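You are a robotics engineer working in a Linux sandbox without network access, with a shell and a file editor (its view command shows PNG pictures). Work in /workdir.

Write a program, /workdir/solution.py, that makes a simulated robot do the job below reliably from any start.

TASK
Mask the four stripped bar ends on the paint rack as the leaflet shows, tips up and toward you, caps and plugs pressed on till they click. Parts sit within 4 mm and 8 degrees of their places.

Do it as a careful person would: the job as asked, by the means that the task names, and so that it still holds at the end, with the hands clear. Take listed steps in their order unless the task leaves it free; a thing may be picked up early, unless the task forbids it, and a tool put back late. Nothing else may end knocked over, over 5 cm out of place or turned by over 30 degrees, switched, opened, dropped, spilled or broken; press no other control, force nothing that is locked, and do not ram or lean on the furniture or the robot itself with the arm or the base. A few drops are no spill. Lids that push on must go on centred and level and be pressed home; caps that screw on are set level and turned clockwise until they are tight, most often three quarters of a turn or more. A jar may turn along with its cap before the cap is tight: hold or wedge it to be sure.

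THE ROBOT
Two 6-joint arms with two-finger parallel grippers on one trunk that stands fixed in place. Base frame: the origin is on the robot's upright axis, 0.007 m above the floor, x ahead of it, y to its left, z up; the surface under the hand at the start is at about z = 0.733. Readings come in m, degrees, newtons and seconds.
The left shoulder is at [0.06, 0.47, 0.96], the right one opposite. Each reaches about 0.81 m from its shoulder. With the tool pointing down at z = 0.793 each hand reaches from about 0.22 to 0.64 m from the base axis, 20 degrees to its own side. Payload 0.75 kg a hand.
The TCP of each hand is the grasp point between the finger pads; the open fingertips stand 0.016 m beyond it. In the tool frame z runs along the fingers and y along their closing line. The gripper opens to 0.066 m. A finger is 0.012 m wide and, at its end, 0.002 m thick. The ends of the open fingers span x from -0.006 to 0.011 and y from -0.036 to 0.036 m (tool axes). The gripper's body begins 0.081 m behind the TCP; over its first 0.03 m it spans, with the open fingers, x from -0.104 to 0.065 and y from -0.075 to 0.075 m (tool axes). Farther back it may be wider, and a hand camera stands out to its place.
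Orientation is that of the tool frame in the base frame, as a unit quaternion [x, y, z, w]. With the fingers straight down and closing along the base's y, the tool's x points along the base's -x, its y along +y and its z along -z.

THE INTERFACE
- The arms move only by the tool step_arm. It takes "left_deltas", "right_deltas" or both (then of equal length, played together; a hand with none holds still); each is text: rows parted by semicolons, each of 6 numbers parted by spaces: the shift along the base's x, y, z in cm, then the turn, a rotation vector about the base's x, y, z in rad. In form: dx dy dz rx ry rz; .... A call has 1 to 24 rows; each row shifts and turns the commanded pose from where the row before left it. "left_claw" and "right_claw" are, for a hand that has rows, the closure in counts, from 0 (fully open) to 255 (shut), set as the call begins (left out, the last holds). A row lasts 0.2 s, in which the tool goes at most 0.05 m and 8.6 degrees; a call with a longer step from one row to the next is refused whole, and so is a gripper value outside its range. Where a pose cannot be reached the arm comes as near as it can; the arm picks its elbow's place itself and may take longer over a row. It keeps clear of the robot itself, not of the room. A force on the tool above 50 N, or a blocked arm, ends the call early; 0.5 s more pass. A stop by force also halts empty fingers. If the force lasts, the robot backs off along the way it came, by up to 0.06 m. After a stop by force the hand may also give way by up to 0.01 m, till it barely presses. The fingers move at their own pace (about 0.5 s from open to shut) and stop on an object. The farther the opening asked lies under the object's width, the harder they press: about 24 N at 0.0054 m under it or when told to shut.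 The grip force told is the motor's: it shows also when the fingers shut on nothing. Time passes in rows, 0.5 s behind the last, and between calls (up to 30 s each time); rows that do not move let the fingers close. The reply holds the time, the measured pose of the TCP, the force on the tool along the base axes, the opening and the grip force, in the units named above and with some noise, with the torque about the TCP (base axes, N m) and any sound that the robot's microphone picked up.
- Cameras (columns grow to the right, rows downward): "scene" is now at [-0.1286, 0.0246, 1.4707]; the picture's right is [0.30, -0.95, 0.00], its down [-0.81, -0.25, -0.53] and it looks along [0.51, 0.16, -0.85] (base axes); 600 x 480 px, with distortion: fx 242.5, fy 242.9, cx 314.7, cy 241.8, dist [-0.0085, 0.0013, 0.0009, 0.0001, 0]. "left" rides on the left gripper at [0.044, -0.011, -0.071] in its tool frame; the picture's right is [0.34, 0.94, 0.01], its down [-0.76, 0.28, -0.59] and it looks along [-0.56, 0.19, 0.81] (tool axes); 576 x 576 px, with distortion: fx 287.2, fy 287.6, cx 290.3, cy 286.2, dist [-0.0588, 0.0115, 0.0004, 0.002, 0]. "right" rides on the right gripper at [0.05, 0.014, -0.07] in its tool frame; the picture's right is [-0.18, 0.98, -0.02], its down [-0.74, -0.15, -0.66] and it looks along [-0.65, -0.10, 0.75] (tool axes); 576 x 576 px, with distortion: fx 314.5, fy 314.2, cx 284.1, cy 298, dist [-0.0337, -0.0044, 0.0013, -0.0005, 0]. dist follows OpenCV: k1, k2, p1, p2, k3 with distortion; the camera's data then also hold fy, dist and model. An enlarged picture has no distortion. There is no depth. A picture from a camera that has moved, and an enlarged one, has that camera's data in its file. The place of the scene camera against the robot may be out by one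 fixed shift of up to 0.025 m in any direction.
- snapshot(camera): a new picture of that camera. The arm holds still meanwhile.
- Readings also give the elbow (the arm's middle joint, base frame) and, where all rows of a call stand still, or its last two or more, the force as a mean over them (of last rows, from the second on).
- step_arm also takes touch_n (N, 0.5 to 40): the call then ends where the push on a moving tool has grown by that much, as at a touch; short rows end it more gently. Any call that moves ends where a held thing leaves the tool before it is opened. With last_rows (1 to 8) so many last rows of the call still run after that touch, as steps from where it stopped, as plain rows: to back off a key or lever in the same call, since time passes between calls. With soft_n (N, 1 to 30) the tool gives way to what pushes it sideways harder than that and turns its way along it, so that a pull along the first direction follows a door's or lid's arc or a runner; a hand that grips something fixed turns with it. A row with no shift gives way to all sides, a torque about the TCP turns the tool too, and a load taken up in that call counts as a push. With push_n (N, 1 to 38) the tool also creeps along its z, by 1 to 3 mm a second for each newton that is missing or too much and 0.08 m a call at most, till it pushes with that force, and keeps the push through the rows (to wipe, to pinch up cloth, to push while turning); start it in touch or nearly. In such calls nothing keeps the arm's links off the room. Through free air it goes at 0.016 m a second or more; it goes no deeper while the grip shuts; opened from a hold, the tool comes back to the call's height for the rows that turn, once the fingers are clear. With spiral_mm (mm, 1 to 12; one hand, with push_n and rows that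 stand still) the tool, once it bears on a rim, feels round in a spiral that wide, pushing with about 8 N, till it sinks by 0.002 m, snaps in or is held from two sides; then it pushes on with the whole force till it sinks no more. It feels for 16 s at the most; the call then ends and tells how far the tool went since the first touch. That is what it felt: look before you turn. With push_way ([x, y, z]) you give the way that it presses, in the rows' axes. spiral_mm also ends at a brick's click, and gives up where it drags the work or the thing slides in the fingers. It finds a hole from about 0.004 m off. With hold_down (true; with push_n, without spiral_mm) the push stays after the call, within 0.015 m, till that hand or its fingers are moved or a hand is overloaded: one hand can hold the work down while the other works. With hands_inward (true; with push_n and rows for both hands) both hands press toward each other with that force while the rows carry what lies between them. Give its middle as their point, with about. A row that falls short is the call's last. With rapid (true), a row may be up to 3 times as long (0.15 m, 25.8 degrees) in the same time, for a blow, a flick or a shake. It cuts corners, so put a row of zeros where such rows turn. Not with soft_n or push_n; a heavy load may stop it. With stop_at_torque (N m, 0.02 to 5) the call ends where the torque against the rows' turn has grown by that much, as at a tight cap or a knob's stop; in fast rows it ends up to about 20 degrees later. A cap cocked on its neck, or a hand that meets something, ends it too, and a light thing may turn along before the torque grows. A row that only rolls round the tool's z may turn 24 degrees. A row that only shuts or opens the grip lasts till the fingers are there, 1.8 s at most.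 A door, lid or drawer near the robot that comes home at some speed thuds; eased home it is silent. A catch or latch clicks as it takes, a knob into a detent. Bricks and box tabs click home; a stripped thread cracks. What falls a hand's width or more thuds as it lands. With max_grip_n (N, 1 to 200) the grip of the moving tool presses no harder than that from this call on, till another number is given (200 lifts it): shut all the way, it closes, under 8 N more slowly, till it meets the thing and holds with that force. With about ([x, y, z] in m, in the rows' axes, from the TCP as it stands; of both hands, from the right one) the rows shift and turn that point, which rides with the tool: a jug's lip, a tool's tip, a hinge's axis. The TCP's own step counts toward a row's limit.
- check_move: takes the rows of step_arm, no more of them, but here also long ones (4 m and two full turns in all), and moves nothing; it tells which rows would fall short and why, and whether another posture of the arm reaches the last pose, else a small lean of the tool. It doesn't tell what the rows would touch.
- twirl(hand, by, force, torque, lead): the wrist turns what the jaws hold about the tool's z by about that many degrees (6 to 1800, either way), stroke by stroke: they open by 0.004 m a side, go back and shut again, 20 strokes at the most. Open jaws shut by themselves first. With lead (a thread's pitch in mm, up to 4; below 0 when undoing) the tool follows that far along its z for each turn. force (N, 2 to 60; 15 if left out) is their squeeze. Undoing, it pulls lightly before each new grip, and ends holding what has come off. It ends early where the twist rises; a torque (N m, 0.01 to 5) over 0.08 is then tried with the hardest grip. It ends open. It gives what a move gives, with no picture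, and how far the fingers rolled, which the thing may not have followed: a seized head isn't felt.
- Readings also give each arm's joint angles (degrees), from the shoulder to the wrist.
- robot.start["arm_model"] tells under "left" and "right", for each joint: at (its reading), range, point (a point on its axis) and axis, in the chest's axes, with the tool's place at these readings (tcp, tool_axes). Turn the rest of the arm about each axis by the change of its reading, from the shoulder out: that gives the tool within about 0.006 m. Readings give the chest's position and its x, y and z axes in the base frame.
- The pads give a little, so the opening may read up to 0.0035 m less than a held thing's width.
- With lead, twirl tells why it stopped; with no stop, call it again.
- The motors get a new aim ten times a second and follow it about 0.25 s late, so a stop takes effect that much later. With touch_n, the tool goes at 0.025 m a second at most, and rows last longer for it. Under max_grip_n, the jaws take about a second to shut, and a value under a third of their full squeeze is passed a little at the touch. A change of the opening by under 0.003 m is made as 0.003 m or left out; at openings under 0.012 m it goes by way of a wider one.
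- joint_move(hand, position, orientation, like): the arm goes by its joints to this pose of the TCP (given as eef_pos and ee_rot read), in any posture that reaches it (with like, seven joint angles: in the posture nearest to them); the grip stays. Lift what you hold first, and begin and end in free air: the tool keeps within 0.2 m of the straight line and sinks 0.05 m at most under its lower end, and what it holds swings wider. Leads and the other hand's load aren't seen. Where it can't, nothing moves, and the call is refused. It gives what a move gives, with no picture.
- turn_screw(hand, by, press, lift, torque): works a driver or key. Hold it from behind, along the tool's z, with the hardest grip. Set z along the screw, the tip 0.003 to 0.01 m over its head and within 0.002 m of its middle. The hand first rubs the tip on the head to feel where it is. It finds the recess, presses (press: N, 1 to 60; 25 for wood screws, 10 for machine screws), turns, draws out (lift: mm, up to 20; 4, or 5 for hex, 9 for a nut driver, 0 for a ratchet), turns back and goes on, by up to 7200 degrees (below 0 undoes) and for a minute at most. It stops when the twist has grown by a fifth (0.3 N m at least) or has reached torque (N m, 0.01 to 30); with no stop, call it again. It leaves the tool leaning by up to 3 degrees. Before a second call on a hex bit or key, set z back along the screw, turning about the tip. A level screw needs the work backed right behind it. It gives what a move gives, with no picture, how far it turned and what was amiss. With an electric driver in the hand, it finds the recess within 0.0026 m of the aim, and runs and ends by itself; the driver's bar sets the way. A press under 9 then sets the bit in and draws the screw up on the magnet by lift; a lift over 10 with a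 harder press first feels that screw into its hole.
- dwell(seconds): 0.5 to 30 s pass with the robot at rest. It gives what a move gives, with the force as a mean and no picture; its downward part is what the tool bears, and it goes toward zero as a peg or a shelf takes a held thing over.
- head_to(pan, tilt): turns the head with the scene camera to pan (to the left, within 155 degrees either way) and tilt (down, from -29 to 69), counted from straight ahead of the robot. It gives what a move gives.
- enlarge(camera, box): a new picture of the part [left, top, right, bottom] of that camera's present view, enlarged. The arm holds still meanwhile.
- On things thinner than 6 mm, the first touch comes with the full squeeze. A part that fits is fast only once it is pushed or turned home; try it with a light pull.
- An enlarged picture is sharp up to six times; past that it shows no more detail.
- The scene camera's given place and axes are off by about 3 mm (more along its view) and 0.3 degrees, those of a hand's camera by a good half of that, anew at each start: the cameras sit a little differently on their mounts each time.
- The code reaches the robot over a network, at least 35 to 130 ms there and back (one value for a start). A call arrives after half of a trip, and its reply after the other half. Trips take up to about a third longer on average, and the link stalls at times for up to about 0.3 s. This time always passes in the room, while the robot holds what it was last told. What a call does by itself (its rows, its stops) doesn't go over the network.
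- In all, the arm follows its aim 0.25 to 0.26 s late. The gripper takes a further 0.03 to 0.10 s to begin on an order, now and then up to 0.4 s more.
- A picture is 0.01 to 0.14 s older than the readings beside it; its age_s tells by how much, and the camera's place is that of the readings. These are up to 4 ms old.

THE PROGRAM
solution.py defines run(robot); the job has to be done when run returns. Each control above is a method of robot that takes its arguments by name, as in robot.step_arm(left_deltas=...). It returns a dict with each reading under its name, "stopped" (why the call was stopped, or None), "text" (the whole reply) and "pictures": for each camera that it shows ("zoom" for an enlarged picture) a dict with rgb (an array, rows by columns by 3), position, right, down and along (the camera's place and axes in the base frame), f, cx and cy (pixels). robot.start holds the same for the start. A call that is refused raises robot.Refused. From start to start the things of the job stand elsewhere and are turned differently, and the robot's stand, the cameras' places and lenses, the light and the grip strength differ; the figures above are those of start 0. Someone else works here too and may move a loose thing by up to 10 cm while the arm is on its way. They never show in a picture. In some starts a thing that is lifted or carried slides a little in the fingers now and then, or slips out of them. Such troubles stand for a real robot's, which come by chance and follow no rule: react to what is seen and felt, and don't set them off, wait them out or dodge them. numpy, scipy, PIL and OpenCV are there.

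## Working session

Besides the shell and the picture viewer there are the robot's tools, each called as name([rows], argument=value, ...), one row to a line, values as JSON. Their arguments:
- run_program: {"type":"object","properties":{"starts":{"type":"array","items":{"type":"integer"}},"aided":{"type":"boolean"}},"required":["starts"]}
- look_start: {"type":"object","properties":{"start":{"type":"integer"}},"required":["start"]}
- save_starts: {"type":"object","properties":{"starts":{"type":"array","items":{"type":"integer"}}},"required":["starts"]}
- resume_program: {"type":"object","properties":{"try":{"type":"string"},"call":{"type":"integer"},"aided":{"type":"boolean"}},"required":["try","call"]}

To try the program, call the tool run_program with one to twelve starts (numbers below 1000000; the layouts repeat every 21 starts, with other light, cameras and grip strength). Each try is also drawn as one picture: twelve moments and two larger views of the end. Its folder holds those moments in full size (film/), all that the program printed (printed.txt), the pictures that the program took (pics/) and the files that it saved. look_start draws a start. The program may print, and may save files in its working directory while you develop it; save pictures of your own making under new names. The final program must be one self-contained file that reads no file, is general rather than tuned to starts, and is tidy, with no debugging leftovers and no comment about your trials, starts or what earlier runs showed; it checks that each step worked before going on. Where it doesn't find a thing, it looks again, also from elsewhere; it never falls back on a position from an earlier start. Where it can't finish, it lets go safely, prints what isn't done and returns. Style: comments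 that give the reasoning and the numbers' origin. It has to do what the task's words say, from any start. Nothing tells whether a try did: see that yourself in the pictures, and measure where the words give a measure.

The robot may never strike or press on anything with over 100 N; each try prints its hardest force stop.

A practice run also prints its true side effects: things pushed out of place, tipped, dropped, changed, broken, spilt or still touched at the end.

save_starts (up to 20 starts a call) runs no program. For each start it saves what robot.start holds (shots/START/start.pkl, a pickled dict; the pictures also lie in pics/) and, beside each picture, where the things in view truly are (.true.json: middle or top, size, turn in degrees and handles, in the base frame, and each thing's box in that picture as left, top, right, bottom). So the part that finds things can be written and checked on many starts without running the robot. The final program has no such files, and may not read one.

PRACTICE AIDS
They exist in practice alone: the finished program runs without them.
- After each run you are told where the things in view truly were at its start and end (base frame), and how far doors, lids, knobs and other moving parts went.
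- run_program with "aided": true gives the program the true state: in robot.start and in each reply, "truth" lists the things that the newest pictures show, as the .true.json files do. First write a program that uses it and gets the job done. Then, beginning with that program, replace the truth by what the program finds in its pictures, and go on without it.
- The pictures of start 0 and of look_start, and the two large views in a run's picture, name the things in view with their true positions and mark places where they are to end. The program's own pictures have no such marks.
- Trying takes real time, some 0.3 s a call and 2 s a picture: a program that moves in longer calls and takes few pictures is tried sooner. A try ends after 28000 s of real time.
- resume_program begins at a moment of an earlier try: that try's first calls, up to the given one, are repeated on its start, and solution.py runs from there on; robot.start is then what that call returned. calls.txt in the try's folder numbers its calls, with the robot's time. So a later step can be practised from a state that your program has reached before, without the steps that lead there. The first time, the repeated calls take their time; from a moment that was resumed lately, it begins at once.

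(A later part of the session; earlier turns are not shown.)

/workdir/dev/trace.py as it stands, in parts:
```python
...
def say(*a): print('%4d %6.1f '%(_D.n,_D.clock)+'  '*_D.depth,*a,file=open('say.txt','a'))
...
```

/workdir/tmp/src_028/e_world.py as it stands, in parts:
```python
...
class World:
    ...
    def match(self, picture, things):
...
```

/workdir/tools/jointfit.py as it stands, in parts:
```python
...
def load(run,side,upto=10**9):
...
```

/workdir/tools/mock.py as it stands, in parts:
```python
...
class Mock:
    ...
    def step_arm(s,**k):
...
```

```bash
cd /workdir && cat tools/brief.py | head -30; timeout 200 python tools/brief.py runs/028_* 2>&1 | cut -c1-600; ls runs/028_start230 | grep -v '^[os][0-9]' ; ls runs/028_start230/film
```

```text
# brief.py run... : one line per op (only the unusual ones unless -v)
import sys,re
V='-v' in sys.argv
for r in [a for a in sys.argv[1:] if a!='-v']:
    L=[re.sub(' +',' ',l.strip()) for l in open('/workdir/runs/%s/say.txt'%r)];out=[];slides=0;cur=''
    for l in L:
        p=l.split(' ',2)
        if len(p)<3 or not p[0].isdigit():
            if 'Error' in l: out.append(l[:100])
            continue
        n,t=p[0],p[2]
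        if t.startswith('PLAN'): cur=t[6:].split(',')[0];slides=0;V and out.append('\n'+n+':'+cur)
        elif t.startswith('slide'):
            slides+=1
            if slides>1+cur.startswith(('bar','plug')): out.append('%s:retry-%s'%(n,cur))
        elif t.startswith('MISHAP'): out.append('%s:[%s %s]'%(n,cur,t[7:90]))
        elif t.startswith(('press','reseat','square','remount')): slides=-9;cur=t.split()[1];(V or not t.startswith('press cap')) and out.append(n+':'+t.replace(' ','-'))
        elif t.startswith('!!') and (V or "None ['heard: snap']" not in t): out.append(n+':'+(t[3:110] if t[3:7]!='None' else t[9:70]))
        elif t.startswith('END'): out.append('%s/%ss %s'%(n,p[1],t))
    print(r,' '.join(out))
Traceback (most recent call last):
  File "/workdir/tools/brief.py", line 5, in <module>
    L=[re.sub(' +',' ',l.strip()) for l in open('/workdir/runs/%s/say.txt'%r)];out=[];slides=0;cur=''
                                           ~~~~^^^^^^^^^^^^^^^^^^^^^^^^^^^^^^
FileNotFoundError: [Errno 2] No such file or directory: '/workdir/runs/runs/028_start230/say.txt'
calls.txt
clutter.png
film
film.png
log.pkl
pics
printed.txt
say.txt
solution.py
start.pkl
00_0s.png
01_35s.png
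02_89s.png
03_132s.png
04_186s.png
05_300s.png
06_415s.png
07_654s.png
08_769s.png
09_898s.png
10_1106s.png
11_1256s.png
```

View /workdir/runs/028_start230/film.png

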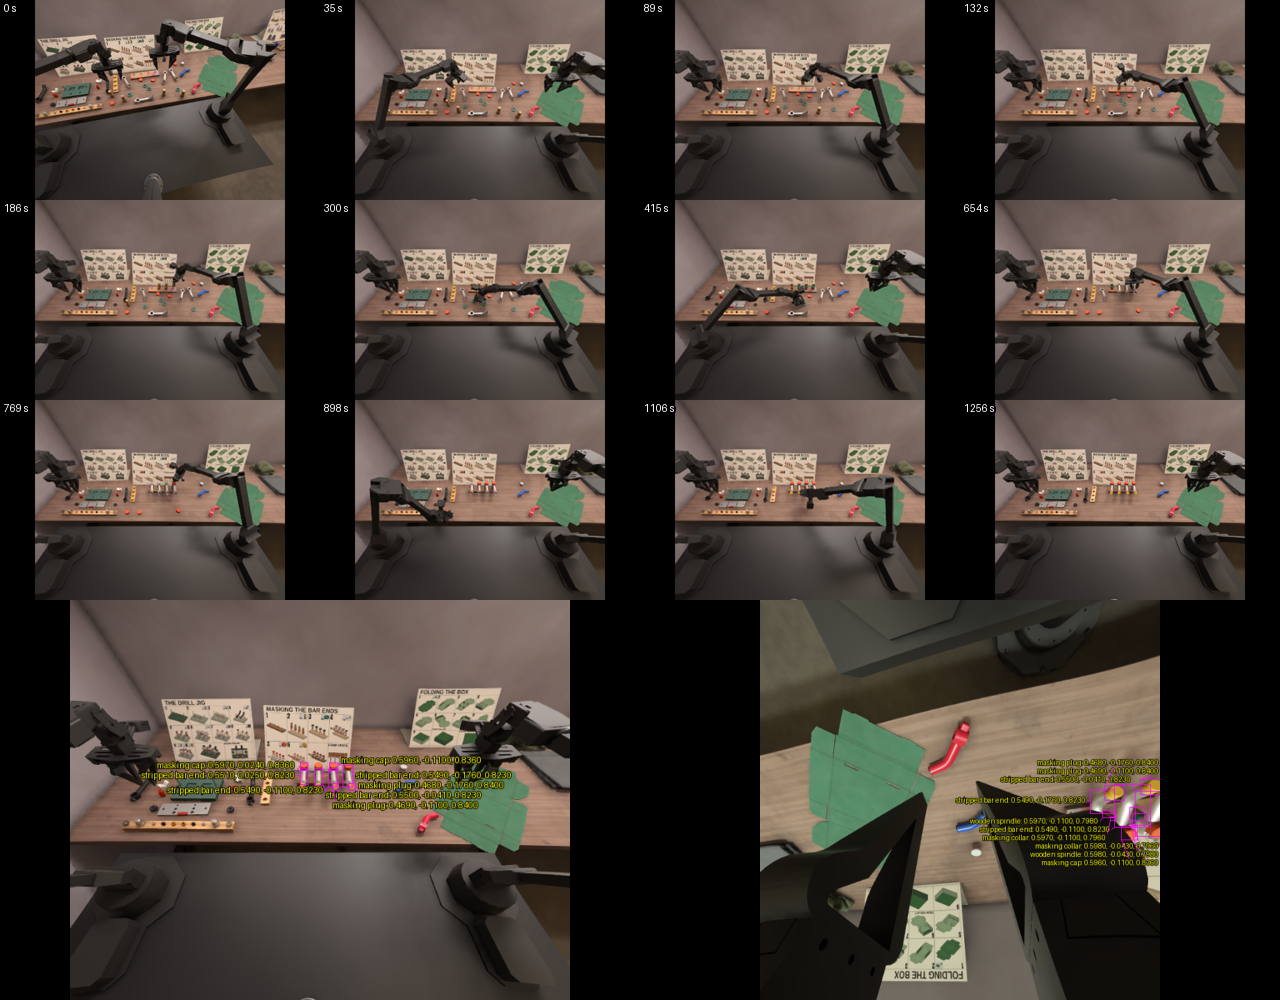

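```bash
cd /workdir && timeout 200 python tools/brief.py $(ls runs | grep ^028) 2>&1 | cut -c1-700; cat tools/log.sh; grep -n -i "force" runs/028_start234/say.txt | cut -c1-250
```

```text
028_start230 58:reseat-spindle0 170:[collar2 the fingers missed the collar] 654:'heard: pop'] 762:square-bar3 779:square-bar1 794/1255.2s END cpu 89 real 1090
028_start231 186:press-collar0 520:[plug2 the fingers met something on their way down] 668/1086.5s END cpu 92 real 944
028_start232 121:TIGHT 15.7 clutter 17 221:press-collar3 236:press-collar3 742/1123.8s END cpu 54 real 976
028_start233 686:square-bar2 708:square-bar3 725/1143.0s END cpu 60 real 1002
028_start234 197:stopped in row 2 (right hand): the force on the tool passed its limit at 69 N (the readings are from after  342:reseat-bar0 697:square-bar2 719:square-bar3 736:square-bar1 756/1173.3s END cpu 73 real 1064
028_start235 23:TIGHT 25.0 clutter 6 185:press-collar2 238:retry-collar1 251:retry-collar1 264:retry-collar1 273:press-collar1 317:press-collar3 352:press-collar0 365:press-collar0 518:TIGHT 25.0 clutter 1 842:square-bar1 861/1273.0s END cpu 82 real 1136
028_start236 228:press-collar0 711:square-bar2 731:square-bar3 747:square-bar1 768/1196.8s END cpu 62 real 1013
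028_start237 198:retry-collar1 205:press-collar1 218:press-collar1 277:press-collar3 666:'heard: pop'] 700:reseat-plug2 710:'heard: pop'] 808:square-bar1 830/1282.2s END cpu 72 real 1101
028_start238 534:remount-cap0 758:'heard: pop'] 812:square-bar3 830:square-bar1 850/1377.6s END cpu 72 real 1196
028_start239 46:"right hand out of reach, approached as far as the arm can: r 220:press-collar1 280:press-collar3 577:retry-cap0 717:[plug2 the plug doesn't show on its seat] 725:reseat-plug0 735:'heard: pop'] 742:stopped in row 2 (right hand): the arm was blocked; the commanded pose is now the measured one ['stopped in 806:square-bar2 824/1295.6s END cpu 81 real 1101
#!/bin/bash
# log.sh run [from] [to] [width]
grep -v '^  File\|^    [a-zA-Z~^]\|^   *[~^]' /workdir/runs/$1/say.txt | awk -v a=${2:-0} -v b=${3:-99999} '($1+0>=a && $1+0<=b) || $1!~/^[0-9]/' | sed 's/  */ /g;s/\[ /[/g;s/ \]/]/g' | cut -c1-${4:-170}
223: 197  308.5    !! stopped in row 2 (right hand): the force on the tool passed its limit at 69 N (the readings are from after the stop); the commanded pose is now the measured one ['stopped in row 2 (right hand): the force on the tool passed its l
```

```bash
cd /workdir && tools/log.sh 028_start234 186 203 260; sed -n 188,204p runs/028_start234/calls.txt | cut -c1-260; cat tools/calls.py
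```

```text
 186 291.0 grip 15.7 F [11.3 8.2 -5.4] w 15.8/0.1
 187 292.9 line [0.5905 -0.0838 0.8753] [-0.3 -0.5 -2.3] [-0.1 0.1 -0.1] F [-2.7 -2.5 -7.5] w 15.8/0.0
 188 292.9 see right spindle3:68/0 spindle1:80/1 bar1:74/3 rack2:96/1 spindle2:78/1 wob [0.2 0. -0.] [-0. -0. 0.]
 188 292.9 sight collar1 q 0.81 #0/83 [0.2 -0.1 0.7] [-0.9 -0.1 131.2]
 188 292.9 inspect collar1 proud 0.8 home True owed 0 skew []
 188 292.9 PLAN (collar3,carry(right 1.4 pitch 24 from [0.362 -0.317 0.749] to [0.592 -0.15 0.833]),1) cpu 0.2
 188 292.9 pick right collar3 carry(right 1.4 pitch 24 from [0.362 -0.317 0.749] to [0.592 -0.15 0.833])
 190 299.7 travel right [0.368 -0.307 0.816] [0.8 0.7 2.3] [-0.2 -0.1 -0.1] q [41. 14. 128. -40. 37. 103.] cpu 0.1
 191 299.7 see right collar3:74/2 wob [-0.1 -0. -0.3] [-0. -0. 0.]
 192 302.4 line [0.3682 -0.3066 0.7721] [-1. 0.6 0.4] [0.1 -0. 0.1] F [1.8 3.9 5.6] w 15.8/0.0
 196 307.1 settle 4 [-0. 0.5 -0.1] [0. -0.2 0.2] q [41. 22. 129. -50. 30. 114.]
 197 308.5 !! stopped in row 2 (right hand): the force on the tool passed its limit at 69 N (the readings are from after the stop); the commanded pose is now the measured one ['stopped in row 2 (right hand): the force on the tool passed its limit at 69 N (the 
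 198 309.4 grip 1.9 F [-0.8 2.7 4.2] w 3.8/10.1
 199 311.8 line [0.3684 -0.3051 0.8184] [-0.5 -2.2 -3.3] [-0.1 0.3 -0.2] F [-1.5 -2.8 -9.] w 3.7/10.1
 200 311.8 see right bar0:83/3 wob [-0.2 -0.4 -0.3] [-0. -0. -0.]
 200 311.8 sight collar3 q 0.81 #57/69 [-1.1 -0.2 -0.2] [-0. 1.2 -0.]
 200 311.8 held collar3 [10.2 -12.6 21.8] [0.1 1.3 0.2] w 3.7
 200 311.8 mount right collar3 carry(right 1.4 pitch 24 from [0.362 -0.317 0.749] to [0.592 -0.15 0.833]) 1
 201 317.1 travel right [0.585 -0.14 0.915] [0.4 0.1 -2.9] [-0.3 0. -0.2] q [32. 40. 61. 1. 53. -2.] cpu 0.0
 202 317.1 see right collar1:84/0 spindle3:79/0 spindle1:81/1 spindle2:73/0 spindle0:85/1 rack2:98/0 collar2:74/1 wob [-0.1 -0. -0.1] [-0. -0. 0.]
 202 317.1 sight collar3 q 0.78 #10/69 [0.1 0. -0.3] [0.8 -0.3 0.]
 202 317.1 held collar3 [10.3 -12.6 22.] [-0.2 1.1 0.4] w 3.7
 203 320.4 line [0.5846 -0.1393 0.8662] [0.1 -1.3 -0.1] [-0. 0.2 0.1] F [5.6 3.7 6.2] w 3.7/9.8
 203 320.4 settle 0 [0.1 -1.3 -0.1] [-0. 0.2 0.1] q [32. 43. 65. 1. 46. -2.]
188 293.0 s enlarge
189 298.9 s step_arm
190 299.7 s step_arm
191 299.8 s enlarge
192 302.4 s step_arm
193 303.6 s step_arm
194 304.8 s step_arm
195 306.0 s step_arm
196 307.1 s step_arm
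197 308.5 s step_arm
198 309.4 s step_arm
199 311.8 s step_arm
200 311.9 s enlarge
201 317.1 s step_arm
202 317.2 s enlarge
203 320.4 s step_arm
204 320.5 s enlarge
# calls.py run from to : raw readings
import sys,pickle,numpy as np
np.set_printoptions(suppress=True,linewidth=200)
L=pickle.load(open('/workdir/runs/%s/log.pkl'%sys.argv[1],'rb'))
off=int(sys.argv[4]) if len(sys.argv)>4 else 0
for i,(n,k,r) in enumerate(L,1+off):
    if int(sys.argv[2])<=i<=int(sys.argv[3]):
        if n!='step_arm': print(i,n,k.get('camera',''),r.get('heard',''));continue
        s='left' if 'left_deltas' in k else 'right'
        print(i,s[0],'%.1f'%r['clock'],(np.array(r[s+'_eef_pos'])*1e3).round(1),'F',r[s+'_ft_force'],'T',r[s+'_ft_torque'],'w %.1f/%.1f'%(r[s+'_grip_width']*1e3,r[s+'_gripper_force']),r.get('heard') or '',r['stopped'] or '')
```

```bash
cd /workdir && python tools/calls.py 028_start234 192 199 | cut -c1-200; python - <<'E'
import pickle
L=pickle.load(open('runs/028_start234/log.pkl','rb'))
for i in (196,197): print(L[i][1]); print(L[i][2]['text'][:900])
E
grep -l "passed its limit" runs/0[12]*/say.txt | while read f; do r=$(basename $(dirname $f)); grep -B2 "!! stopped.*passed its limit" $f | sed 's/  */ /g' | cut -c1-130 | sed "s/^/$r /"; done
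```

```text
192 r 302.4 [ 365.4 -307.7  772.9] F [1.8, 3.9, 5.6] T [-0.34, 0.06, -0.22] w 15.8/0.0  
193 r 303.6 [ 365.2 -310.   770.9] F [-5.6, -3.2, 6.4] T [-0.25, 0.05, -0.18] w 15.8/0.0  
194 r 304.8 [ 367.6 -308.8  771.3] F [-3.4, -5.6, 5.2] T [-0.12, 0.04, -0.13] w 15.8/0.0  
195 r 306.0 [ 367.  -307.   771.6] F [-0.7, -1.5, 2.8] T [0.39, 0.0, 0.04] w 15.8/0.1  
196 r 307.1 [ 366.4 -307.8  771.4] F [0.1, 1.0, 1.5] T [0.24, -0.03, 0.13] w 15.8/0.1  
197 r 308.5 [ 366.7 -306.8  773.8] F [-1.6, 2.5, 5.2] T [-0.34, 0.11, -0.21] w 3.8/10.1  stopped in row 2 (right hand): the force on the tool passed its limit at 69 N (the readings are from after the 
198 r 309.4 [ 366.7 -306.8  773.8] F [-0.8, 2.7, 4.2] T [-0.31, 0.06, -0.25] w 3.8/10.1  
199 r 311.8 [ 366.  -308.8  815.2] F [-1.5, -2.8, -9.0] T [0.33, -0.15, 0.19] w 3.7/10.1  
{'max_grip_n': 200, 'right_claw': 247, 'right_deltas': '0.00 0.00 0.00 0.000 0.000 0.000;0.00 0.00 0.00 0.000 0.000 0.000'}
clock: 308.5
left_eef_pos: [0.2938, 0.4391, 1.0656]
left_ee_rot: [-0.001, 1.0, -0.013, -0.004]
left_ft_force: [-3.1, 0.4, -1.0]
left_mean force: [9.16, -1.89, 3.33]
left_ft_torque: [-0.08, -0.16, -0.02]
left_grip_width: 0.066
left_gripper_force: 0.1
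left_joint angles: [6.2, -23.1, 0.0, 112.0, 1.5, 91.5, 6.3]
left_elbow: [-0.0029, 0.4769, 1.2592]
right_eef_pos: [0.3667, -0.3068, 0.7738]
right_ee_rot: [0.255, 0.945, -0.051, 0.201]
right_ft_force: [-1.6, 2.5, 5.2]
right_mean force: [-0.76, 0.74, 4.0]
right_ft_torque: [-0.34, 0.11, -0.21]
right_grip_width: 0.0038
right_gripper_force: 10.1
right_joint angles: [40.6, 21.3, 0.0, 129.4, -49.2, 30.1, 114.1]
right_elbow: [0.1851, -0.363, 1.218]
right joints allow a turn about the tool's z of: [60.0, -290.0]
chest position: [0.0, 0.0, 0.96]
chest axes: [[1.0, 0.0, 0.0001], [0.0, 1.0, 0.0], [-0.0001, 0.0, 1.0]]
head pan, tilt: [0.0, 50.0]
stops so f
{'max_grip_n': 200, 'right_claw': 247, 'right_deltas': '0.00 0.00 0.00 0.000 0.000 0.000;0.00 0.00 0.00 0.000 0.000 0.000'}
clock: 309.4
left_eef_pos: [0.2938, 0.4391, 1.0656]
left_ee_rot: [-0.001, 1.0, -0.013, -0.004]
left_ft_force: [-2.1, 0.1, -2.1]
left_mean force: [-2.81, 0.51, -2.44]
left_ft_torque: [-0.06, -0.17, -0.05]
left_grip_width: 0.066
left_gripper_force: 0.2
left_joint angles: [6.2, -23.1, 0.0, 112.0, 1.5, 91.5, 6.3]
left_elbow: [-0.0029, 0.4769, 1.2592]
right_eef_pos: [0.3667, -0.3068, 0.7738]
right_ee_rot: [0.255, 0.945, -0.051, 0.201]
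right_ft_force: [-0.8, 2.7, 4.2]
right_mean force: [-1.37, 2.19, 4.87]
right_ft_torque: [-0.31, 0.06, -0.25]
right_grip_width: 0.0038
right_gripper_force: 10.1
right_joint angles: [40.6, 21.3, 0.0, 129.4, -49.2, 30.1, 114.1]
right_elbow: [0.1851, -0.363, 1.218]
right joints allow a turn about the tool's z of: [60.0, -290.0]
chest position: [0.0, 0.0, 0.96]
chest axes: [[1.0, 0.0, 0.0001], [0.0, 1.0, 0.0], [-0.0001, 0.0, 1.0]]
head pan, tilt: [0.0, 50.0]
stops so
015_start3  493 699.0 press 28 [-3.1 -3.1 -0.4] F [13.9 7.1 25.1] w 12.0/0.3 [ 0.1 5.2 2.2 0.4 2.8 -0.1] [-24. -11.8 -54.8] [-4.2 7.1 0.2]
015_start3  494 700.2 press 32 [-3.5 -3.5 -0.3] F [29.9 18.3 30.6] w 12.0/0.5 [0. 5.7 2.5 0.3 3.2 0. ] [-27.8 -15.3 -63.2] [-4.9 8.2 -0. ]
015_start3  495 701.4 !! stopped in row 3 (right hand): the force on the tool passed its limit at 50 N (the readings are from after the stop)
015_start3 --
015_start3  507 717.1 !! None ['stops so far: 1, the hardest at 50 N']
015_start3  507 717.1 press 28 [-5. -2.4 -0.7] F [30.6 18.9 26.5] w 12.0/0.4 [-0. 5.1 3.2 -0.1 2.4 0.2] [-26.5 -16.2 -58.9] [-4.7 7.5 -0.1]
015_start3  508 718.3 !! stopped in row 3 (right hand): the force on the tool passed its limit at 50 N (the readings are from after the stop)
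019_start12  814 1198.2 take_stock
019_start12  814 1198.2 overview
019_start12  815 1199.7 !! stopped in row 5 (left hand): the force on the tool passed its limit at 50 N (the readings are from after the stop)
019_start3  273 405.5 line [ 0.3682 -0.3063 0.7719] [ 0.1 0.3 -0.6] [-0.2 0. 0.1] F [-4.3 -3. 5.4] w 16.0/0.0
019_start3  273 405.5 settle 0 [0.1 0.3 0.4] [-0.2 0. 0.1] q [ 41. 22. 129. -49. 30. 114.]
019_start3  274 406.4 !! stopped in row 1 (right hand): the force on the tool passed its limit at 50 N (the readings are from after the stop)
021_start10  705 1139.2 settle 0 [0.5 0.5 1.1] [ 0.1 -0.2 0.3] q [-44. 56. 51. 24. 28. -30.]
021_start10  706 1140.4 slide 1.8/0.5
021_start10  716 1150.9 !! stopped in row 2 (left hand): the force on the tool passed its limit at 50 N (the readings are from after the stop)
021_start10 --
021_start10  721 1158.1 settle 0 [-0.6 0.4 0.3] [-0.1 0.1 -0.2] q [-40. 55. 53. -3. 25. 4.]
021_start10  722 1159.4 slide 1.5/2.2
021_start10  733 1170.8 !! stopped in row 2 (left hand): the force on the tool passed its limit at 50 N (the readings are from after the stop)
021_start11  676 1026.8 settle 2 [0.4 0.2 1.3] [0.2 0. 0. ] q [28. 49. 56. 1. 49. -4.]
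021_start11  677 1028.0 slide 4.2/1.3
021_start11  689 1040.3 !! stopped in row 3 (right hand): the force on the tool passed its limit at 50 N (the readings are from after the stop
021_start11 --
021_start11  874 1326.7 settle 2 [0.4 0.3 0.5] [ 0.1 0. -0.1] q [38. 52. 55. -2. 33. 4.]
021_start11  875 1327.9 slide 0.8/0.8
021_start11  887 1340.2 !! stopped in row 3 (right hand): the force on the tool passed its limit at 50 N (the readings are from after the stop
021_start13  679 1054.8 settle 2 [-0.3 -0.2 -1.8] [-0. -0.2 -0.1] q [39. 56. 48. -3. 34. 1.]
021_start13  679 1054.8 slide 
021_start13  691 1067.2 !! stopped in row 3 (right hand): the force on the tool passed its limit at 50 N (the readings are from after the stop
021_start13 --
021_start13  703 1084.1 settle 0 [-0.5 0.3 0.1] [-0.3 -0.2 -0.1] q [39. 56. 48. -1. 34. -1.]
021_start13  704 1085.3 slide 0.8/1.6
021_start13  716 1098.0 !! stopped in row 3 (right hand): the force on the tool passed its limit at 50 N (the readings are from after the stop
021_start17  703 1101.0 see left cap2:69/1 cap0:67/2 bar1:81/2 bar2:61/2 spindle0:74/1 collar3:86/3 collar0:60/2 MISS bar3 wob [ 0.3 -0.3 -0.2
021_start17  704 1103.9 line [0.5452 0.0318 0.8197] [-0.9 -6. 15.3] [-0.8 -0.8 -0.5] F [-16.9 13.9 12.2] w 31.6/0.0
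021_start17  709 1110.2 !! stopped in row 3 (left hand): the force on the tool passed its limit at 53 N (the readings are from after the stop)
022_start14  761 1183.4 line [ 0.5758 -0.0058 0.8128] [-2.9 0.2 0.5] [ 0.2 0.3 -0.5] F [-21.2 -21.8 6.4] w 20.8/17.6
022_start14  762 1185.0 line [ 0.5787 -0.0051 0.8128] [-4.8 1.9 1. ] [ 0.4 0.9 -0.8] F [-27.9 -26.7 10. ] w 20.8/18.2
022_start14  763 1186.6 !! stopped in row 5 (right hand): the force on the tool passed its limit at 50 N (the readings are from after the stop
027_start302  268 454.6 line [ 0.3771 -0.1659 0.7539] [1.5 1.1 1. ] [0.2 0. 0.2] F [-11.5 -13.6 7.3] w 16.0/0.2
027_start302  269 455.8 settle 1 [ 0.1 -0.4 0.1] [ 0. -0.2 -0.4] q [ 51. 60. 59. -17. 97. -23.]
027_start302  270 457.3 !! stopped in row 2 (right hand): the force on the tool passed its limit at 50 N (the readings are from after the stop)
028_start234  192 302.4 line [ 0.3682 -0.3066 0.7721] [-1. 0.6 0.4] [ 0.1 -0. 0.1] F [1.8 3.9 5.6] w 15.8/0.0
028_start234  196 307.1 settle 4 [-0. 0.5 -0.1] [ 0. -0.2 0.2] q [ 41. 22. 129. -50. 30. 114.]
028_start234  197 308.5 !! stopped in row 2 (right hand): the force on the tool passed its limit at 69 N (the readings are from after the stop)
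```

```bash
cd /workdir && python tools/calls.py 019_start3 272 276 | cut -c1-150; python tools/calls.py 027_start302 268 272 | cut -c1-150; grep -B3 -A3 "line  *\[ *0.36[0-9]* -0.30" runs/025_start213/say.txt | sed 's/  */ /g' | cut -c1-140 | head -12
cat > solution.py <<'E'
import numpy as np
Z="0 0 0 0 0 0;0 0 0 0 0 0"
def run(robot):
    def go(tag,**k):
        k.setdefault('right_deltas',Z)
        r=robot.step_arm(**k);print(tag,'%.1f'%r['clock'],(np.array(r['right_eef_pos'])*1e3).round(1),r['right_ft_force'],r['right_grip_width'],r['right_gripper_force'],(r['stopped'] or '')[:75])
    print(robot.start['right_eef_pos'])
    for i in range(4):
        go('shut',right_claw=247,max_grip_n=200)
        go('open',right_claw=194,max_grip_n=200)
E
```

```text
272 enlarge right 
273 r 405.5 [ 366.5 -308.   772.2] F [-4.3, -3.0, 5.4] T [-0.31, 0.09, -0.19] w 16.0/0.0  
274 r 406.4 [ 366.8 -307.7  773.6] F [-2.2, -0.9, 2.4] T [0.17, -0.08, 0.17] w 3.6/21.0  stopped in row 1 (right hand): the force on the tool passed i
275 r 411.1 [ 302.  -447.2 1064.6] F [-0.8, 1.2, -8.8] T [-0.07, -0.38, -0.08] w 3.4/21.0  
276 enlarge scene 
268 r 454.6 [ 381.2 -177.1  765.1] F [-11.5, -13.6, 7.3] T [-0.37, 0.11, -0.03] w 16.0/0.2  
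269 r 455.8 [ 379.9 -178.6  763.2] F [3.7, 3.5, 3.9] T [-0.32, 0.18, -0.07] w 16.0/0.1  
270 r 457.3 [ 380.1 -179.3  763.5] F [-1.2, -1.7, 1.0] T [0.38, -0.12, 0.04] w 4.9/11.3  stopped in row 2 (right hand): the force on the tool passed i
271 r 458.3 [ 380.1 -179.3  763.5] F [-1.3, -1.4, 0.3] T [0.46, -0.14, 0.06] w 4.9/11.4  
272 r 460.6 [ 377.9 -180.4  805.5] F [9.4, 11.7, -8.8] T [0.42, -0.13, 0.08] w 4.9/11.0  
 192 294.4 pick right collar2 carry(right 1.4 pitch 24 from [ 0.362 -0.317 0.749] to [ 0.592 -0.149 0.833])
 193 299.9 travel right [ 0.368 -0.306 0.815] [ 2. -0.7 3.2] [-0. -0.4 -0.2] q [ 40. 14. 128. -40. 37. 103.] cpu 0.1
 194 299.9 see right collar2:75/3 wob [-0.1 0. -0.3] [-0. -0. -0.]
 195 302.6 line [ 0.3685 -0.3064 0.7717] [-1.2 -1.1 -1.6] [-0.3 0.1 -0.2] F [1.8 2.7 5.3] w 15.8/0.0
 198 306.0 settle 3 [ 0. -0.7 0.3] [-0.5 -0.6 -0.3] q [ 41. 22. 129. -50. 31. 115.]
 199 307.7 grip 1.9 F [1.1 0.4 2.7] w 5.0/13.6
 200 310.0 line [ 0.3684 -0.3071 0.8163] [-0. 0.7 -0.1] [ 0.3 -0.1 0. ] F [-1.4 -1.8 -9.4] w 5.0/14.4
 201 310.0 see right bar0:70/2 wob [ 0. -0.1 -0.4] [-0. -0. -0.]
 201 310.0 sight collar2 q 0.75 #23/45 [ 1.3 -0.3 1.1] [-2.3 3.5 0.1]
 201 310.0 held collar2 [ 7.7 -12.7 19.4] [ 1.5 3.1 -1.4] w 5.0
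```

resume_program(try="028_start234", call=196)

```text
start 234: the program ran to its end; ended at 317 s after 8 calls; force stops 1, the hardest at 69 N; side effects: the hand isn't clear of mk collar; picture: runs/029_start234/film.png
truly, at the start (base frame, m): wooden spindle middle [0.352, 0.179, 0.784], turned -127.0 degrees; masking collar middle [0.419, -0.23, 0.754], turned 101.0 degrees; stripped bar end middle [0.593, 0.113, 0.769], turned 178.0 degrees; wooden spindle middle [0.496, -0.209, 0.784], turned 159.0 degrees; masking collar middle [0.495, -0.028, 0.754], turned -85.0 degrees; stripped bar end middle [0.584, 0.037, 0.769], turned 164.0 degrees; wooden spindle middle [0.449, -0.447, 0.784], turned 128.0 degrees; masking collar middle [0.361, -0.317, 0.754], turned -163.0 degrees; stripped bar end middle [0.508, -0.291, 0.769], turned -171.0 degrees; wooden spindle middle [0.405, -0.054, 0.784], turned 26.0 degrees; masking collar middle [0.393, 0.136, 0.754], turned 161.0 degrees; stripped bar end middle [0.491, -0.363, 0.769], turned 164.0 degrees; masking cap middle [0.418, 0.229, 0.757], turned 86.0 degrees; masking plug middle [0.345, -0.026, 0.767], turned -173.0 degrees; masking cap middle [0.524, 0.165, 0.757], turned 59.0 degrees; masking plug middle [0.339, -0.068, 0.767], turned 142.0 degrees
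truly, at the end (base frame, m): wooden spindle middle [0.607, -0.034, 0.8], turned -113.0 degrees; masking collar middle [0.582, -0.206, 0.799], turned 47.0 degrees; stripped bar end middle [0.593, 0.113, 0.769], turned 178.0 degrees; wooden spindle middle [0.598, -0.091, 0.8], turned -157.0 degrees; masking collar middle [0.599, -0.091, 0.799], turned -66.0 degrees; stripped bar end middle [0.584, 0.037, 0.769], turned 164.0 degrees; wooden spindle middle [0.582, -0.206, 0.8], turned 175.0 degrees; masking collar middle [0.361, -0.315, 0.754], turned -165.0 degrees; stripped bar end middle [0.508, -0.291, 0.769], turned -171.0 degrees; wooden spindle middle [0.59, -0.149, 0.8], turned 13.0 degrees; masking collar middle [0.393, 0.136, 0.754], turned 161.0 degrees; stripped bar end middle [0.491, -0.363, 0.769], turned 164.0 degrees; masking cap middle [0.418, 0.229, 0.757], turned 86.0 degrees; masking plug middle [0.345, -0.026, 0.767], turned -173.0 degrees; masking cap middle [0.524, 0.165, 0.757], turned 59.0 degrees; masking plug middle [0.339, -0.068, 0.767], turned 142.0 degrees
[0.3663, -0.3079, 0.7712]
shut 308.5 [ 366.5 -307.1  773.7] [-1.1, 2.3, 4.6] 0.0038 9.6 stopped in row 2 (right hand): the force on the tool passed its limit at 69
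open 310.1 [ 367.5 -307.1  774.2] [3.6, 1.6, 0.5] 0.0158 0.0 
shut 311.2 [ 367.  -307.2  774.1] [0.3, -2.4, 0.1] 0.0038 8.0 
open 312.4 [ 366.4 -307.   773.7] [-3.9, -3.3, 0.2] 0.0158 0.0 
shut 313.6 [ 366.9 -307.1  773.9] [-2.1, -2.0, 1.3] 0.0038 6.9 
open 314.6 [ 366.5 -307.1  773.7] [-0.6, -1.2, 0.0] 0.0158 0.0 
shut 315.8 [ 367.1 -306.8  774.1] [1.6, -0.4, 1.4] 0.0038 7.3 
open 317.0 [ 366.6 -306.8  773.8] [-0.8, -0.1, 0.0] 0.0158 0.1
```

```bash
cd /workdir && cat > tmp/grip_exp.py <<'E'
import numpy as np
Z="0 0 0 0 0 0;0 0 0 0 0 0"
def run(robot):
    def go(tag,**k):
        k.setdefault('right_deltas',Z)
        r=robot.step_arm(**k);print(tag,'%.1f'%r['clock'],(np.array(r['right_eef_pos'])*1e3).round(1),r['right_ft_force'],r['right_grip_width'],r['right_gripper_force'],(r['stopped'] or '')[:75])
E
(cat tmp/grip_exp.py; echo "    robot.enlarge(camera='right',box=[170,170,400,400]);go('shut14',right_claw=247,max_grip_n=14);go('rest');robot.enlarge(camera='right',box=[170,170,400,400])") > solution.py
```

```text
(no output)
```

resume_program(try="028_start234", call=196)

```text
start 234: the program ran to its end; ended at 310 s after 4 calls; force stops 0; side effects: mk collar is still touched; picture: runs/030_start234/film.png
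truly, at the start (base frame, m): wooden spindle middle [0.352, 0.179, 0.784], turned -127.0 degrees; masking collar middle [0.419, -0.23, 0.754], turned 101.0 degrees; stripped bar end middle [0.593, 0.113, 0.769], turned 178.0 degrees; wooden spindle middle [0.496, -0.209, 0.784], turned 159.0 degrees; masking collar middle [0.495, -0.028, 0.754], turned -85.0 degrees; stripped bar end middle [0.584, 0.037, 0.769], turned 164.0 degrees; wooden spindle middle [0.449, -0.447, 0.784], turned 128.0 degrees; masking collar middle [0.361, -0.317, 0.754], turned -163.0 degrees; stripped bar end middle [0.508, -0.291, 0.769], turned -171.0 degrees; wooden spindle middle [0.405, -0.054, 0.784], turned 26.0 degrees; masking collar middle [0.393, 0.136, 0.754], turned 161.0 degrees; stripped bar end middle [0.491, -0.363, 0.769], turned 164.0 degrees; masking cap middle [0.418, 0.229, 0.757], turned 86.0 degrees; masking plug middle [0.345, -0.026, 0.767], turned -173.0 degrees; masking cap middle [0.524, 0.165, 0.757], turned 59.0 degrees; masking plug middle [0.339, -0.068, 0.767], turned 142.0 degrees
truly, at the end (base frame, m): wooden spindle middle [0.607, -0.034, 0.8], turned -113.0 degrees; masking collar middle [0.582, -0.206, 0.799], turned 47.0 degrees; stripped bar end middle [0.593, 0.113, 0.769], turned 178.0 degrees; wooden spindle middle [0.598, -0.091, 0.8], turned -157.0 degrees; masking collar middle [0.599, -0.091, 0.799], turned -66.0 degrees; stripped bar end middle [0.584, 0.037, 0.769], turned 164.0 degrees; wooden spindle middle [0.582, -0.206, 0.8], turned 175.0 degrees; masking collar middle [0.362, -0.317, 0.754], turned -162.0 degrees; stripped bar end middle [0.508, -0.291, 0.769], turned -171.0 degrees; wooden spindle middle [0.59, -0.149,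 0.8], turned 13.0 degrees; masking collar middle [0.393, 0.136, 0.754], turned 161.0 degrees; stripped bar end middle [0.491, -0.363, 0.769], turned 164.0 degrees; masking cap middle [0.418, 0.229, 0.757], turned 86.0 degrees; masking plug middle [0.345, -0.026, 0.767], turned -173.0 degrees; masking cap middle [0.524, 0.165, 0.757], turned 59.0 degrees; masking plug middle [0.339, -0.068, 0.767], turned 142.0 degrees
shut14 308.8 [ 366.5 -308.   771.5] [1.2, 4.3, 4.1] 0.005 16.1 
rest 309.8 [ 366.5 -308.   771.5] [0.7, 4.0, 5.1] 0.005 16.5
```

```bash
cd /workdir && python - <<'E'
import re,glob,numpy as np
rows=[]
for f in sorted(glob.glob('runs/02[0-8]_*/say.txt')):
    cur=None
    for l in open(f):
        l=re.sub(' +',' ',l.strip());p=l.split(' ',2)
        if len(p)<3: continue
        t=p[2]
        if t.startswith('PLAN'): cur=None
        m=re.match(r'pick \w+ (\w+?)\d carry\(\w+ \S+ pitch (\S+)',t)
        if m: cur=dict(run=f[5:-8],kind=m[1],pitch=float(m[2]),n=p[0],w=None,hang=0,retry=-1);rows.append(cur)
        if cur is None: continue
        m=re.match(r'grip (\S+) .* w (\S+)/(\S+)',t)
        if m and cur['w'] is None: cur.update(ask=float(m[1]),w=float(m[2]),f=float(m[3]))
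        if t.startswith('press'): cur['hang']=1
        if t.startswith('slide'): cur['retry']+=1
for kind in ('collar','spindle','bar','cap','plug'):
    R=[r for r in rows if r['kind']==kind and r['w'] is not None];d=np.array([r['w']-r['ask'] for r in R])
    print(kind,len(R),'pct',np.percentile(d,[0,2,10,25,50,75,90,100]).round(1))
    if kind=='collar':
        for a,b in ((-9,1),(1,1.8),(1.8,2.2),(2.2,2.6),(2.6,2.9),(2.9,3.2),(3.2,3.6),(3.6,9)):
            S=[r for r,x in zip(R,d) if a<=x<b]
            if S: print('  ',a,b,len(S),'F %.1f'%np.mean([r['f'] for r in S]),'hang',sum(r['hang'] for r in S),'retry',sum(r['retry']>0 for r in S))
        for p in sorted(set(r['pitch'] for r in R)):
            S=[r for r in R if r['pitch']==p];print('  pitch',p,len(S),'hang',sum(r['hang'] for r in S),'retry',sum(r['retry']>0 for r in S))
E
tools/log.sh 028_start230 160 172 170
```

```text
collar 158 pct [-0.8  1.6  1.9  2.1  2.6  3.1  3.5  4.6]
   -9 1 2 F 0.1 hang 0 retry 0
   1 1.8 13 F 9.3 hang 3 retry 3
   1.8 2.2 26 F 10.2 hang 8 retry 8
   2.2 2.6 40 F 13.1 hang 16 retry 16
   2.6 2.9 24 F 14.0 hang 5 retry 5
   2.9 3.2 19 F 15.7 hang 7 retry 7
   3.2 3.6 23 F 17.1 hang 5 retry 5
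   3.6 9 11 F 17.4 hang 2 retry 3
  pitch -40.0 8 hang 2 retry 2
  pitch -32.0 3 hang 1 retry 1
  pitch -24.0 4 hang 3 retry 3
  pitch -16.0 3 hang 1 retry 1
  pitch -8.0 1 hang 0 retry 0
  pitch 0.0 4 hang 1 retry 1
  pitch 8.0 8 hang 1 retry 1
  pitch 16.0 18 hang 5 retry 5
  pitch 24.0 26 hang 9 retry 9
  pitch 32.0 17 hang 3 retry 4
  pitch 40.0 42 hang 14 retry 14
  pitch 44.0 1 hang 0 retry 0
  pitch 48.0 22 hang 5 retry 5
  pitch 56.0 1 hang 1 retry 1
spindle 164 pct [6.4 6.5 6.6 6.7 6.8 6.9 7.  7.3]
bar 157 pct [2.3 6.4 6.6 6.6 6.8 6.9 7.  7.2]
cap 182 pct [-2.4 -2.4  1.   1.2  1.4  1.6  1.9  3.9]
plug 143 pct [0.8 5.4 5.6 5.6 5.8 6.  6.1 6.2]
 167 280.6 settle 8 [-0.5 -1. -1.5] [-0.3 -0.1 0.] q [46. 47. 80. 2. 30. -3.]
 168 281.8 grip 2.8 F [1. 0.2 -7.7] w 2.0/0.1
 169 282.8 grip 16.6 F [1.3 0.7 -7.] w 16.9/0.0
 170 285.2 line [0.4623 -0.0525 0.8056] [0.2 2.1 0.8] [0.4 -0.1 0.2] F [-3.7 -2.6 -7.1] w 16.9/0.1
 170 285.2 MISHAP the fingers missed the collar
 170 285.2 free_hands
 170 285.2 take_stock
 170 285.2 overview
 171 290.0 travel right [0.3 -0.45 1.051] [1. -1.3 5.7] [0.1 -0.7 0.3] q [4. -23. 113. 0. 89. 4.] cpu 0.0
```

```bash
cd /workdir && tools/log.sh 028_start239 698 750 170 | grep -v " see \| travel " | cut -c1-170
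```

```text
 698 1117.3 line [0.4273 -0.0492 0.8545] [0.7 -1. -0.9] [-0.2 0.1 -0.1] F [-5.2 15.9 6.2] w 21.3/33.3
 698 1117.3 settle 0 [0.7 -1. -0.9] [-0.2 0.1 -0.1] q [-71. 60. 57. 76. 66. -104.]
 699 1117.3 sight plug2 None None
 699 1117.3 held plug2 [9.5 -0.1 31.1] [0.2 0.1 -0.1] w 21.3
 699 1117.3 sight bar3 q 0.75 #5/10 [-0.2 -0.8 -1.1] [1.7 -0.5 0.9]
 704 1123.5 settle 5 [-0.8 0.3 -0.2] [0.2 -0.2 0.1] q [-70. 60. 57. 77. 66. -104.]
 706 1125.9 slide 11.1/2.0 8.1/1.4
 708 1128.3 slide 2.5/2.6 0.1/1.9
 713 1133.1 !! None ['heard: snap']
 714 1134.4 bear_on -1.3/2.8:6N -1.8/3.3:12N -2.4/3.8:15N -3.0/7.7:25N -4.2/7.2:29N -3.1/5.1:-2N
 715 1135.6 grip 32.6 F [3.2 -12.7 -2.2] w 32.3/0.0
 716 1137.5 line [0.4261 -0.0471 0.8657] [0.5 -1.7 3.5] [-0.2 -0.5 -0.1] F [9. -21.9 -8.5] w 32.3/0.0
 717 1137.5 sight plug2 q 0.85 #9/18 [-0.2 0.2 0.1] [-0.4 -0.4 0.8]
 717 1137.5 sight plug2 None None
 717 1137.5 MISHAP the plug doesn't show on its seat
 717 1137.5 free_hands
 717 1137.5 take_stock
 717 1137.5 overview
 725 1144.2 sight bar2 q 0.71 #12/26 [-0.2 -0.1 1.] [-0.4 0.3 -0.2]
 725 1144.2 sight bar3 q 0.63 #12/26 [0.3 0.1 1.] [-0.1 0.6 -0.2]
 725 1144.2 sight bar0 q 0.84 #12/26 [-1.1 -0.2 -0.3] [0.3 1.1 0.]
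 725 1144.2 sight bar1 q 0.79 #13/26 [-0.7 -0.3 -0.1] [-0.5 0.4 -0.1]
 725 1144.2 sight plug0 None None
 725 1144.2 sight plug0 q 0.74 #2/73 [4.5 -278.1 84.5] [79.1 1.8 -159.7]
 725 1144.2 search_by_hand ..
 725 1144.2 reseat plug0
 728 1153.7 sight plug0 q 0.90 #9/18 [0.7 -0.4 -2.4] [-0.3 0.3 0.8]
 729 1156.0 line [0.4397 -0.0468 0.8407] [0.1 1.1 -0.1] [-0. -0. 0.2] F [-8.3 -12.3 4.7] w 32.3/0.0
 731 1158.3 settle 2 [0.3 0.4 0.8] [0.1 -0. -0.] q [60. 39. 86. -58. 44. -82.]
 732 1160.0 grip 14.7 F [-2.3 -4.2 3.] w 21.3/32.7
 733 1161.6 line [0.4405 -0.047 0.84] [-0.1 -0.9 -0.2] [-0.2 0.1 -0.1] F [5.8 10.2 -5.2] w 21.3/33.2
 733 1161.6 slide 
 735 1163.5 !! None ['heard: pop']
 742 1170.3 !! stopped in row 2 (right hand): the arm was blocked; the commanded pose is now the measured one ['stopped in row 2 (right hand): the arm was blocked; the co
 742 1170.3 bear_on 0.6/1.0:1N -0.4/0.7:9N -0.8/0.9:13N -1.0/1.0:22N -1.3/0.9:26N -1.5/1.1:34N -1.6/1.5:35N -1.4/1.6:41N -0.1/1.9:7N
 743 1171.5 !! None ['heard: snap']
 743 1171.5 grip 32.6 F [-6.2 -10.6 0.] w 32.3/0.0
 744 1173.7 line [0.4198 -0.048 0.8625] [0. -0.8 -6.5] [-0.7 0.4 0.2] F [7.7 12.2 -7.5] w 32.3/0.0
 745 1173.7 sight plug0 q 0.88 #8/18 [2.1 0.9 -1.6] [-0.2 1.5 -0.7]
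 745 1173.7 sight plug0 q 0.87 #2/73 [0.2 -0.1 -0.3] [-0.1 0.1 0.3]
 745 1173.7 inspect plug0 proud 1.3 home True owed 0 skew [1.0]
 745 1173.7 PLAN (plug2,carry(left 2.4 pitch 0 from [0.46 0.231 0.741] to [0.34 0.04 0.736]),None) cpu 1.6
 745 1173.7 pick left plug2 carry(left 2.4 pitch 0 from [0.46 0.231 0.741] to [0.34 0.04 0.736])
```

```bash
cd /workdir && tools/log.sh 028_start237 655 722 150 | grep -v " see \| travel \| held \| sight "
```

```text
 656 1034.4 line [0.4458 -0.0556 0.8634] [0.9 0.8 1.] [-0. -0.2 -0.2] F [-9.7 -14.6 2.] w 21.6/32.8
 656 1034.4 settle 0 [0.9 0.8 1.] [-0. -0.2 -0.2] q [59. 38. 82. -51. 50. -86.]
 661 1039.6 settle 4 [0.8 0.3 -0.2] [0.2 -0.2 -0.2] q [59. 39. 82. -54. 49. -84.]
 663 1042.1 slide 9.1/0.8 7.3/0.7
 664 1043.3 slide -0.7/3.2
 666 1045.4 !! None ['heard: pop']
 667 1046.4 !! None ['heard: snap']
 668 1047.6 bear_on -0.9/2.8:7N -2.0/2.6:14N -2.6/2.1:19N -1.7/0.9:-3N
 669 1049.2 grip 33.0 F [-3.8 -5.2 -0.5] w 33.6/0.2
 670 1051.2 line [0.4388 -0.0552 0.8699] [0.6 0.2 -0.6] [0. 0.2 0.1] F [9.6 16.1 -5.3] w 33.6/0.1
 671 1051.2 inspect plug2 proud 1.1 home True owed 1 skew [0.4]
 671 1051.2 press cap0
 675 1061.2 line [0.5981 -0.0627 0.8659] [-1.4 -0.4 -1.7] [-0.3 0. -0.1] F [1. 0.3 5.1] w 5.1/0.0
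 676 1062.5 settle 1 [-1.3 0.6 0.2] [0.2 0.2 -0.2] q [37. 53. 49. 0. 47. -2.]
 677 1063.7 slide 4.1/1.6
 684 1071.4 bear_on 0.9/0.5:4N 0.6/1.1:13N 0.8/2.6:11N 0.9/3.8:13N 0.8/3.6:17N 0.5/2.8:20N 1.0/3.8:2N
 685 1073.6 line [0.5977 -0.0626 0.8928] [1.5 0.3 2.9] [0.2 -0.3 0.2] F [4.2 3.4 -4.2] w 5.1/0.0
 686 1073.6 inspect cap0 proud 0.1 home True owed 1 skew [1.8]
 686 1073.6 press cap0
 689 1078.6 line [0.5963 -0.0642 0.8656] [-0.5 0.2 -1.2] [-0.1 0.1 0.2] F [6. 5.3 5.2] w 5.1/0.0
 689 1078.6 settle 0 [-0.5 0.2 0.3] [-0.1 0.1 0.2] q [38. 48. 61. -5. 32. 7.]
 691 1081.0 slide 1.5/1.5 1.4/1.4
 698 1088.7 bear_on 0.5/1.5:5N 0.3/1.7:10N 0.2/1.9:15N 0.3/2.8:15N 0.3/4.0:18N 0.1/6.2:19N 1.4/7.3:3N
 699 1091.0 line [0.5965 -0.0638 0.8923] [-0.3 0.5 1.2] [-0.1 0.1 -0.] F [3.8 2.9 -6.5] w 5.1/0.1
 700 1091.0 inspect cap0 proud 0.8 home True owed 1 skew [1.9]
 700 1091.0 reseat plug2
 704 1102.0 line [0.4411 -0.0576 0.8632] [-0.9 0.6 -0.4] [0.1 0.4 0.] F [-8.4 -14.9 2.8] w 33.1/0.0
 705 1104.0 line [0.4589 -0.0583 0.8486] [0.2 -0.8 1.] [-0.1 -0.5 -0.2] F [-9.7 -13.6 3.4] w 33.1/0.1
 706 1105.2 settle 1 [-0.4 -0.3 0.2] [0. 0.1 0.2] q [58. 40. 82. -54. 47. -86.]
 707 1106.4 grip 15.1 F [-3.9 -4.7 3.] w 21.6/32.2
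 708 1108.0 line [0.4611 -0.0584 0.8498] [-0.7 0.7 -0.7] [0.2 -0.2 0.] F [-10.1 -15.3 2.2] w 21.6/32.7
 708 1108.0 slide 
 710 1110.1 !! None ['heard: pop']
 711 1111.1 !! None ['heard: snap']
 712 1112.3 bear_on -1.1/3.7:-0N -1.6/3.4:5N -3.1/3.4:10N -2.4/3.5:-0N
 713 1113.5 !! None ['heard: snap']
 713 1113.5 grip 33.0 F [2. 3.6 -4.6] w 33.6/0.1
 714 1115.5 line [0.4396 -0.0601 0.8687] [1.3 1.2 3.1] [0.2 -0.4 0.1] F [9.6 14.7 -6.3] w 33.6/0.1
 715 1115.5 inspect plug2 proud -0.2 home True owed 0 skew [2.6]
 715 1115.5 PLAN (plug1,carry(right 1.2 pitch 8 from [0.298 -0.107 0.747] to [0.483 -0.121 0.83]),1) cpu 0.2
 715 1115.5 pick right plug1 carry(right 1.2 pitch 8 from [0.298 -0.107 0.747] to [0.483 -0.121 0.83])
 719 1125.4 line [0.2984 -0.1055 0.7796] [-1.8 -1.5 -2.2] [-0.2 0.2 -0.2] F [1.4 1.5 5.1] w 33.6/0.0
 721 1127.9 settle 2 [-0.7 0.7 0.] [0.4 -0.3 0.2] q [57. 29. 107. 0. 35. -4.]
 722 1129.6 grip 15.1 F [1.5 1.3 -0.2] w 20.9/32.5
```

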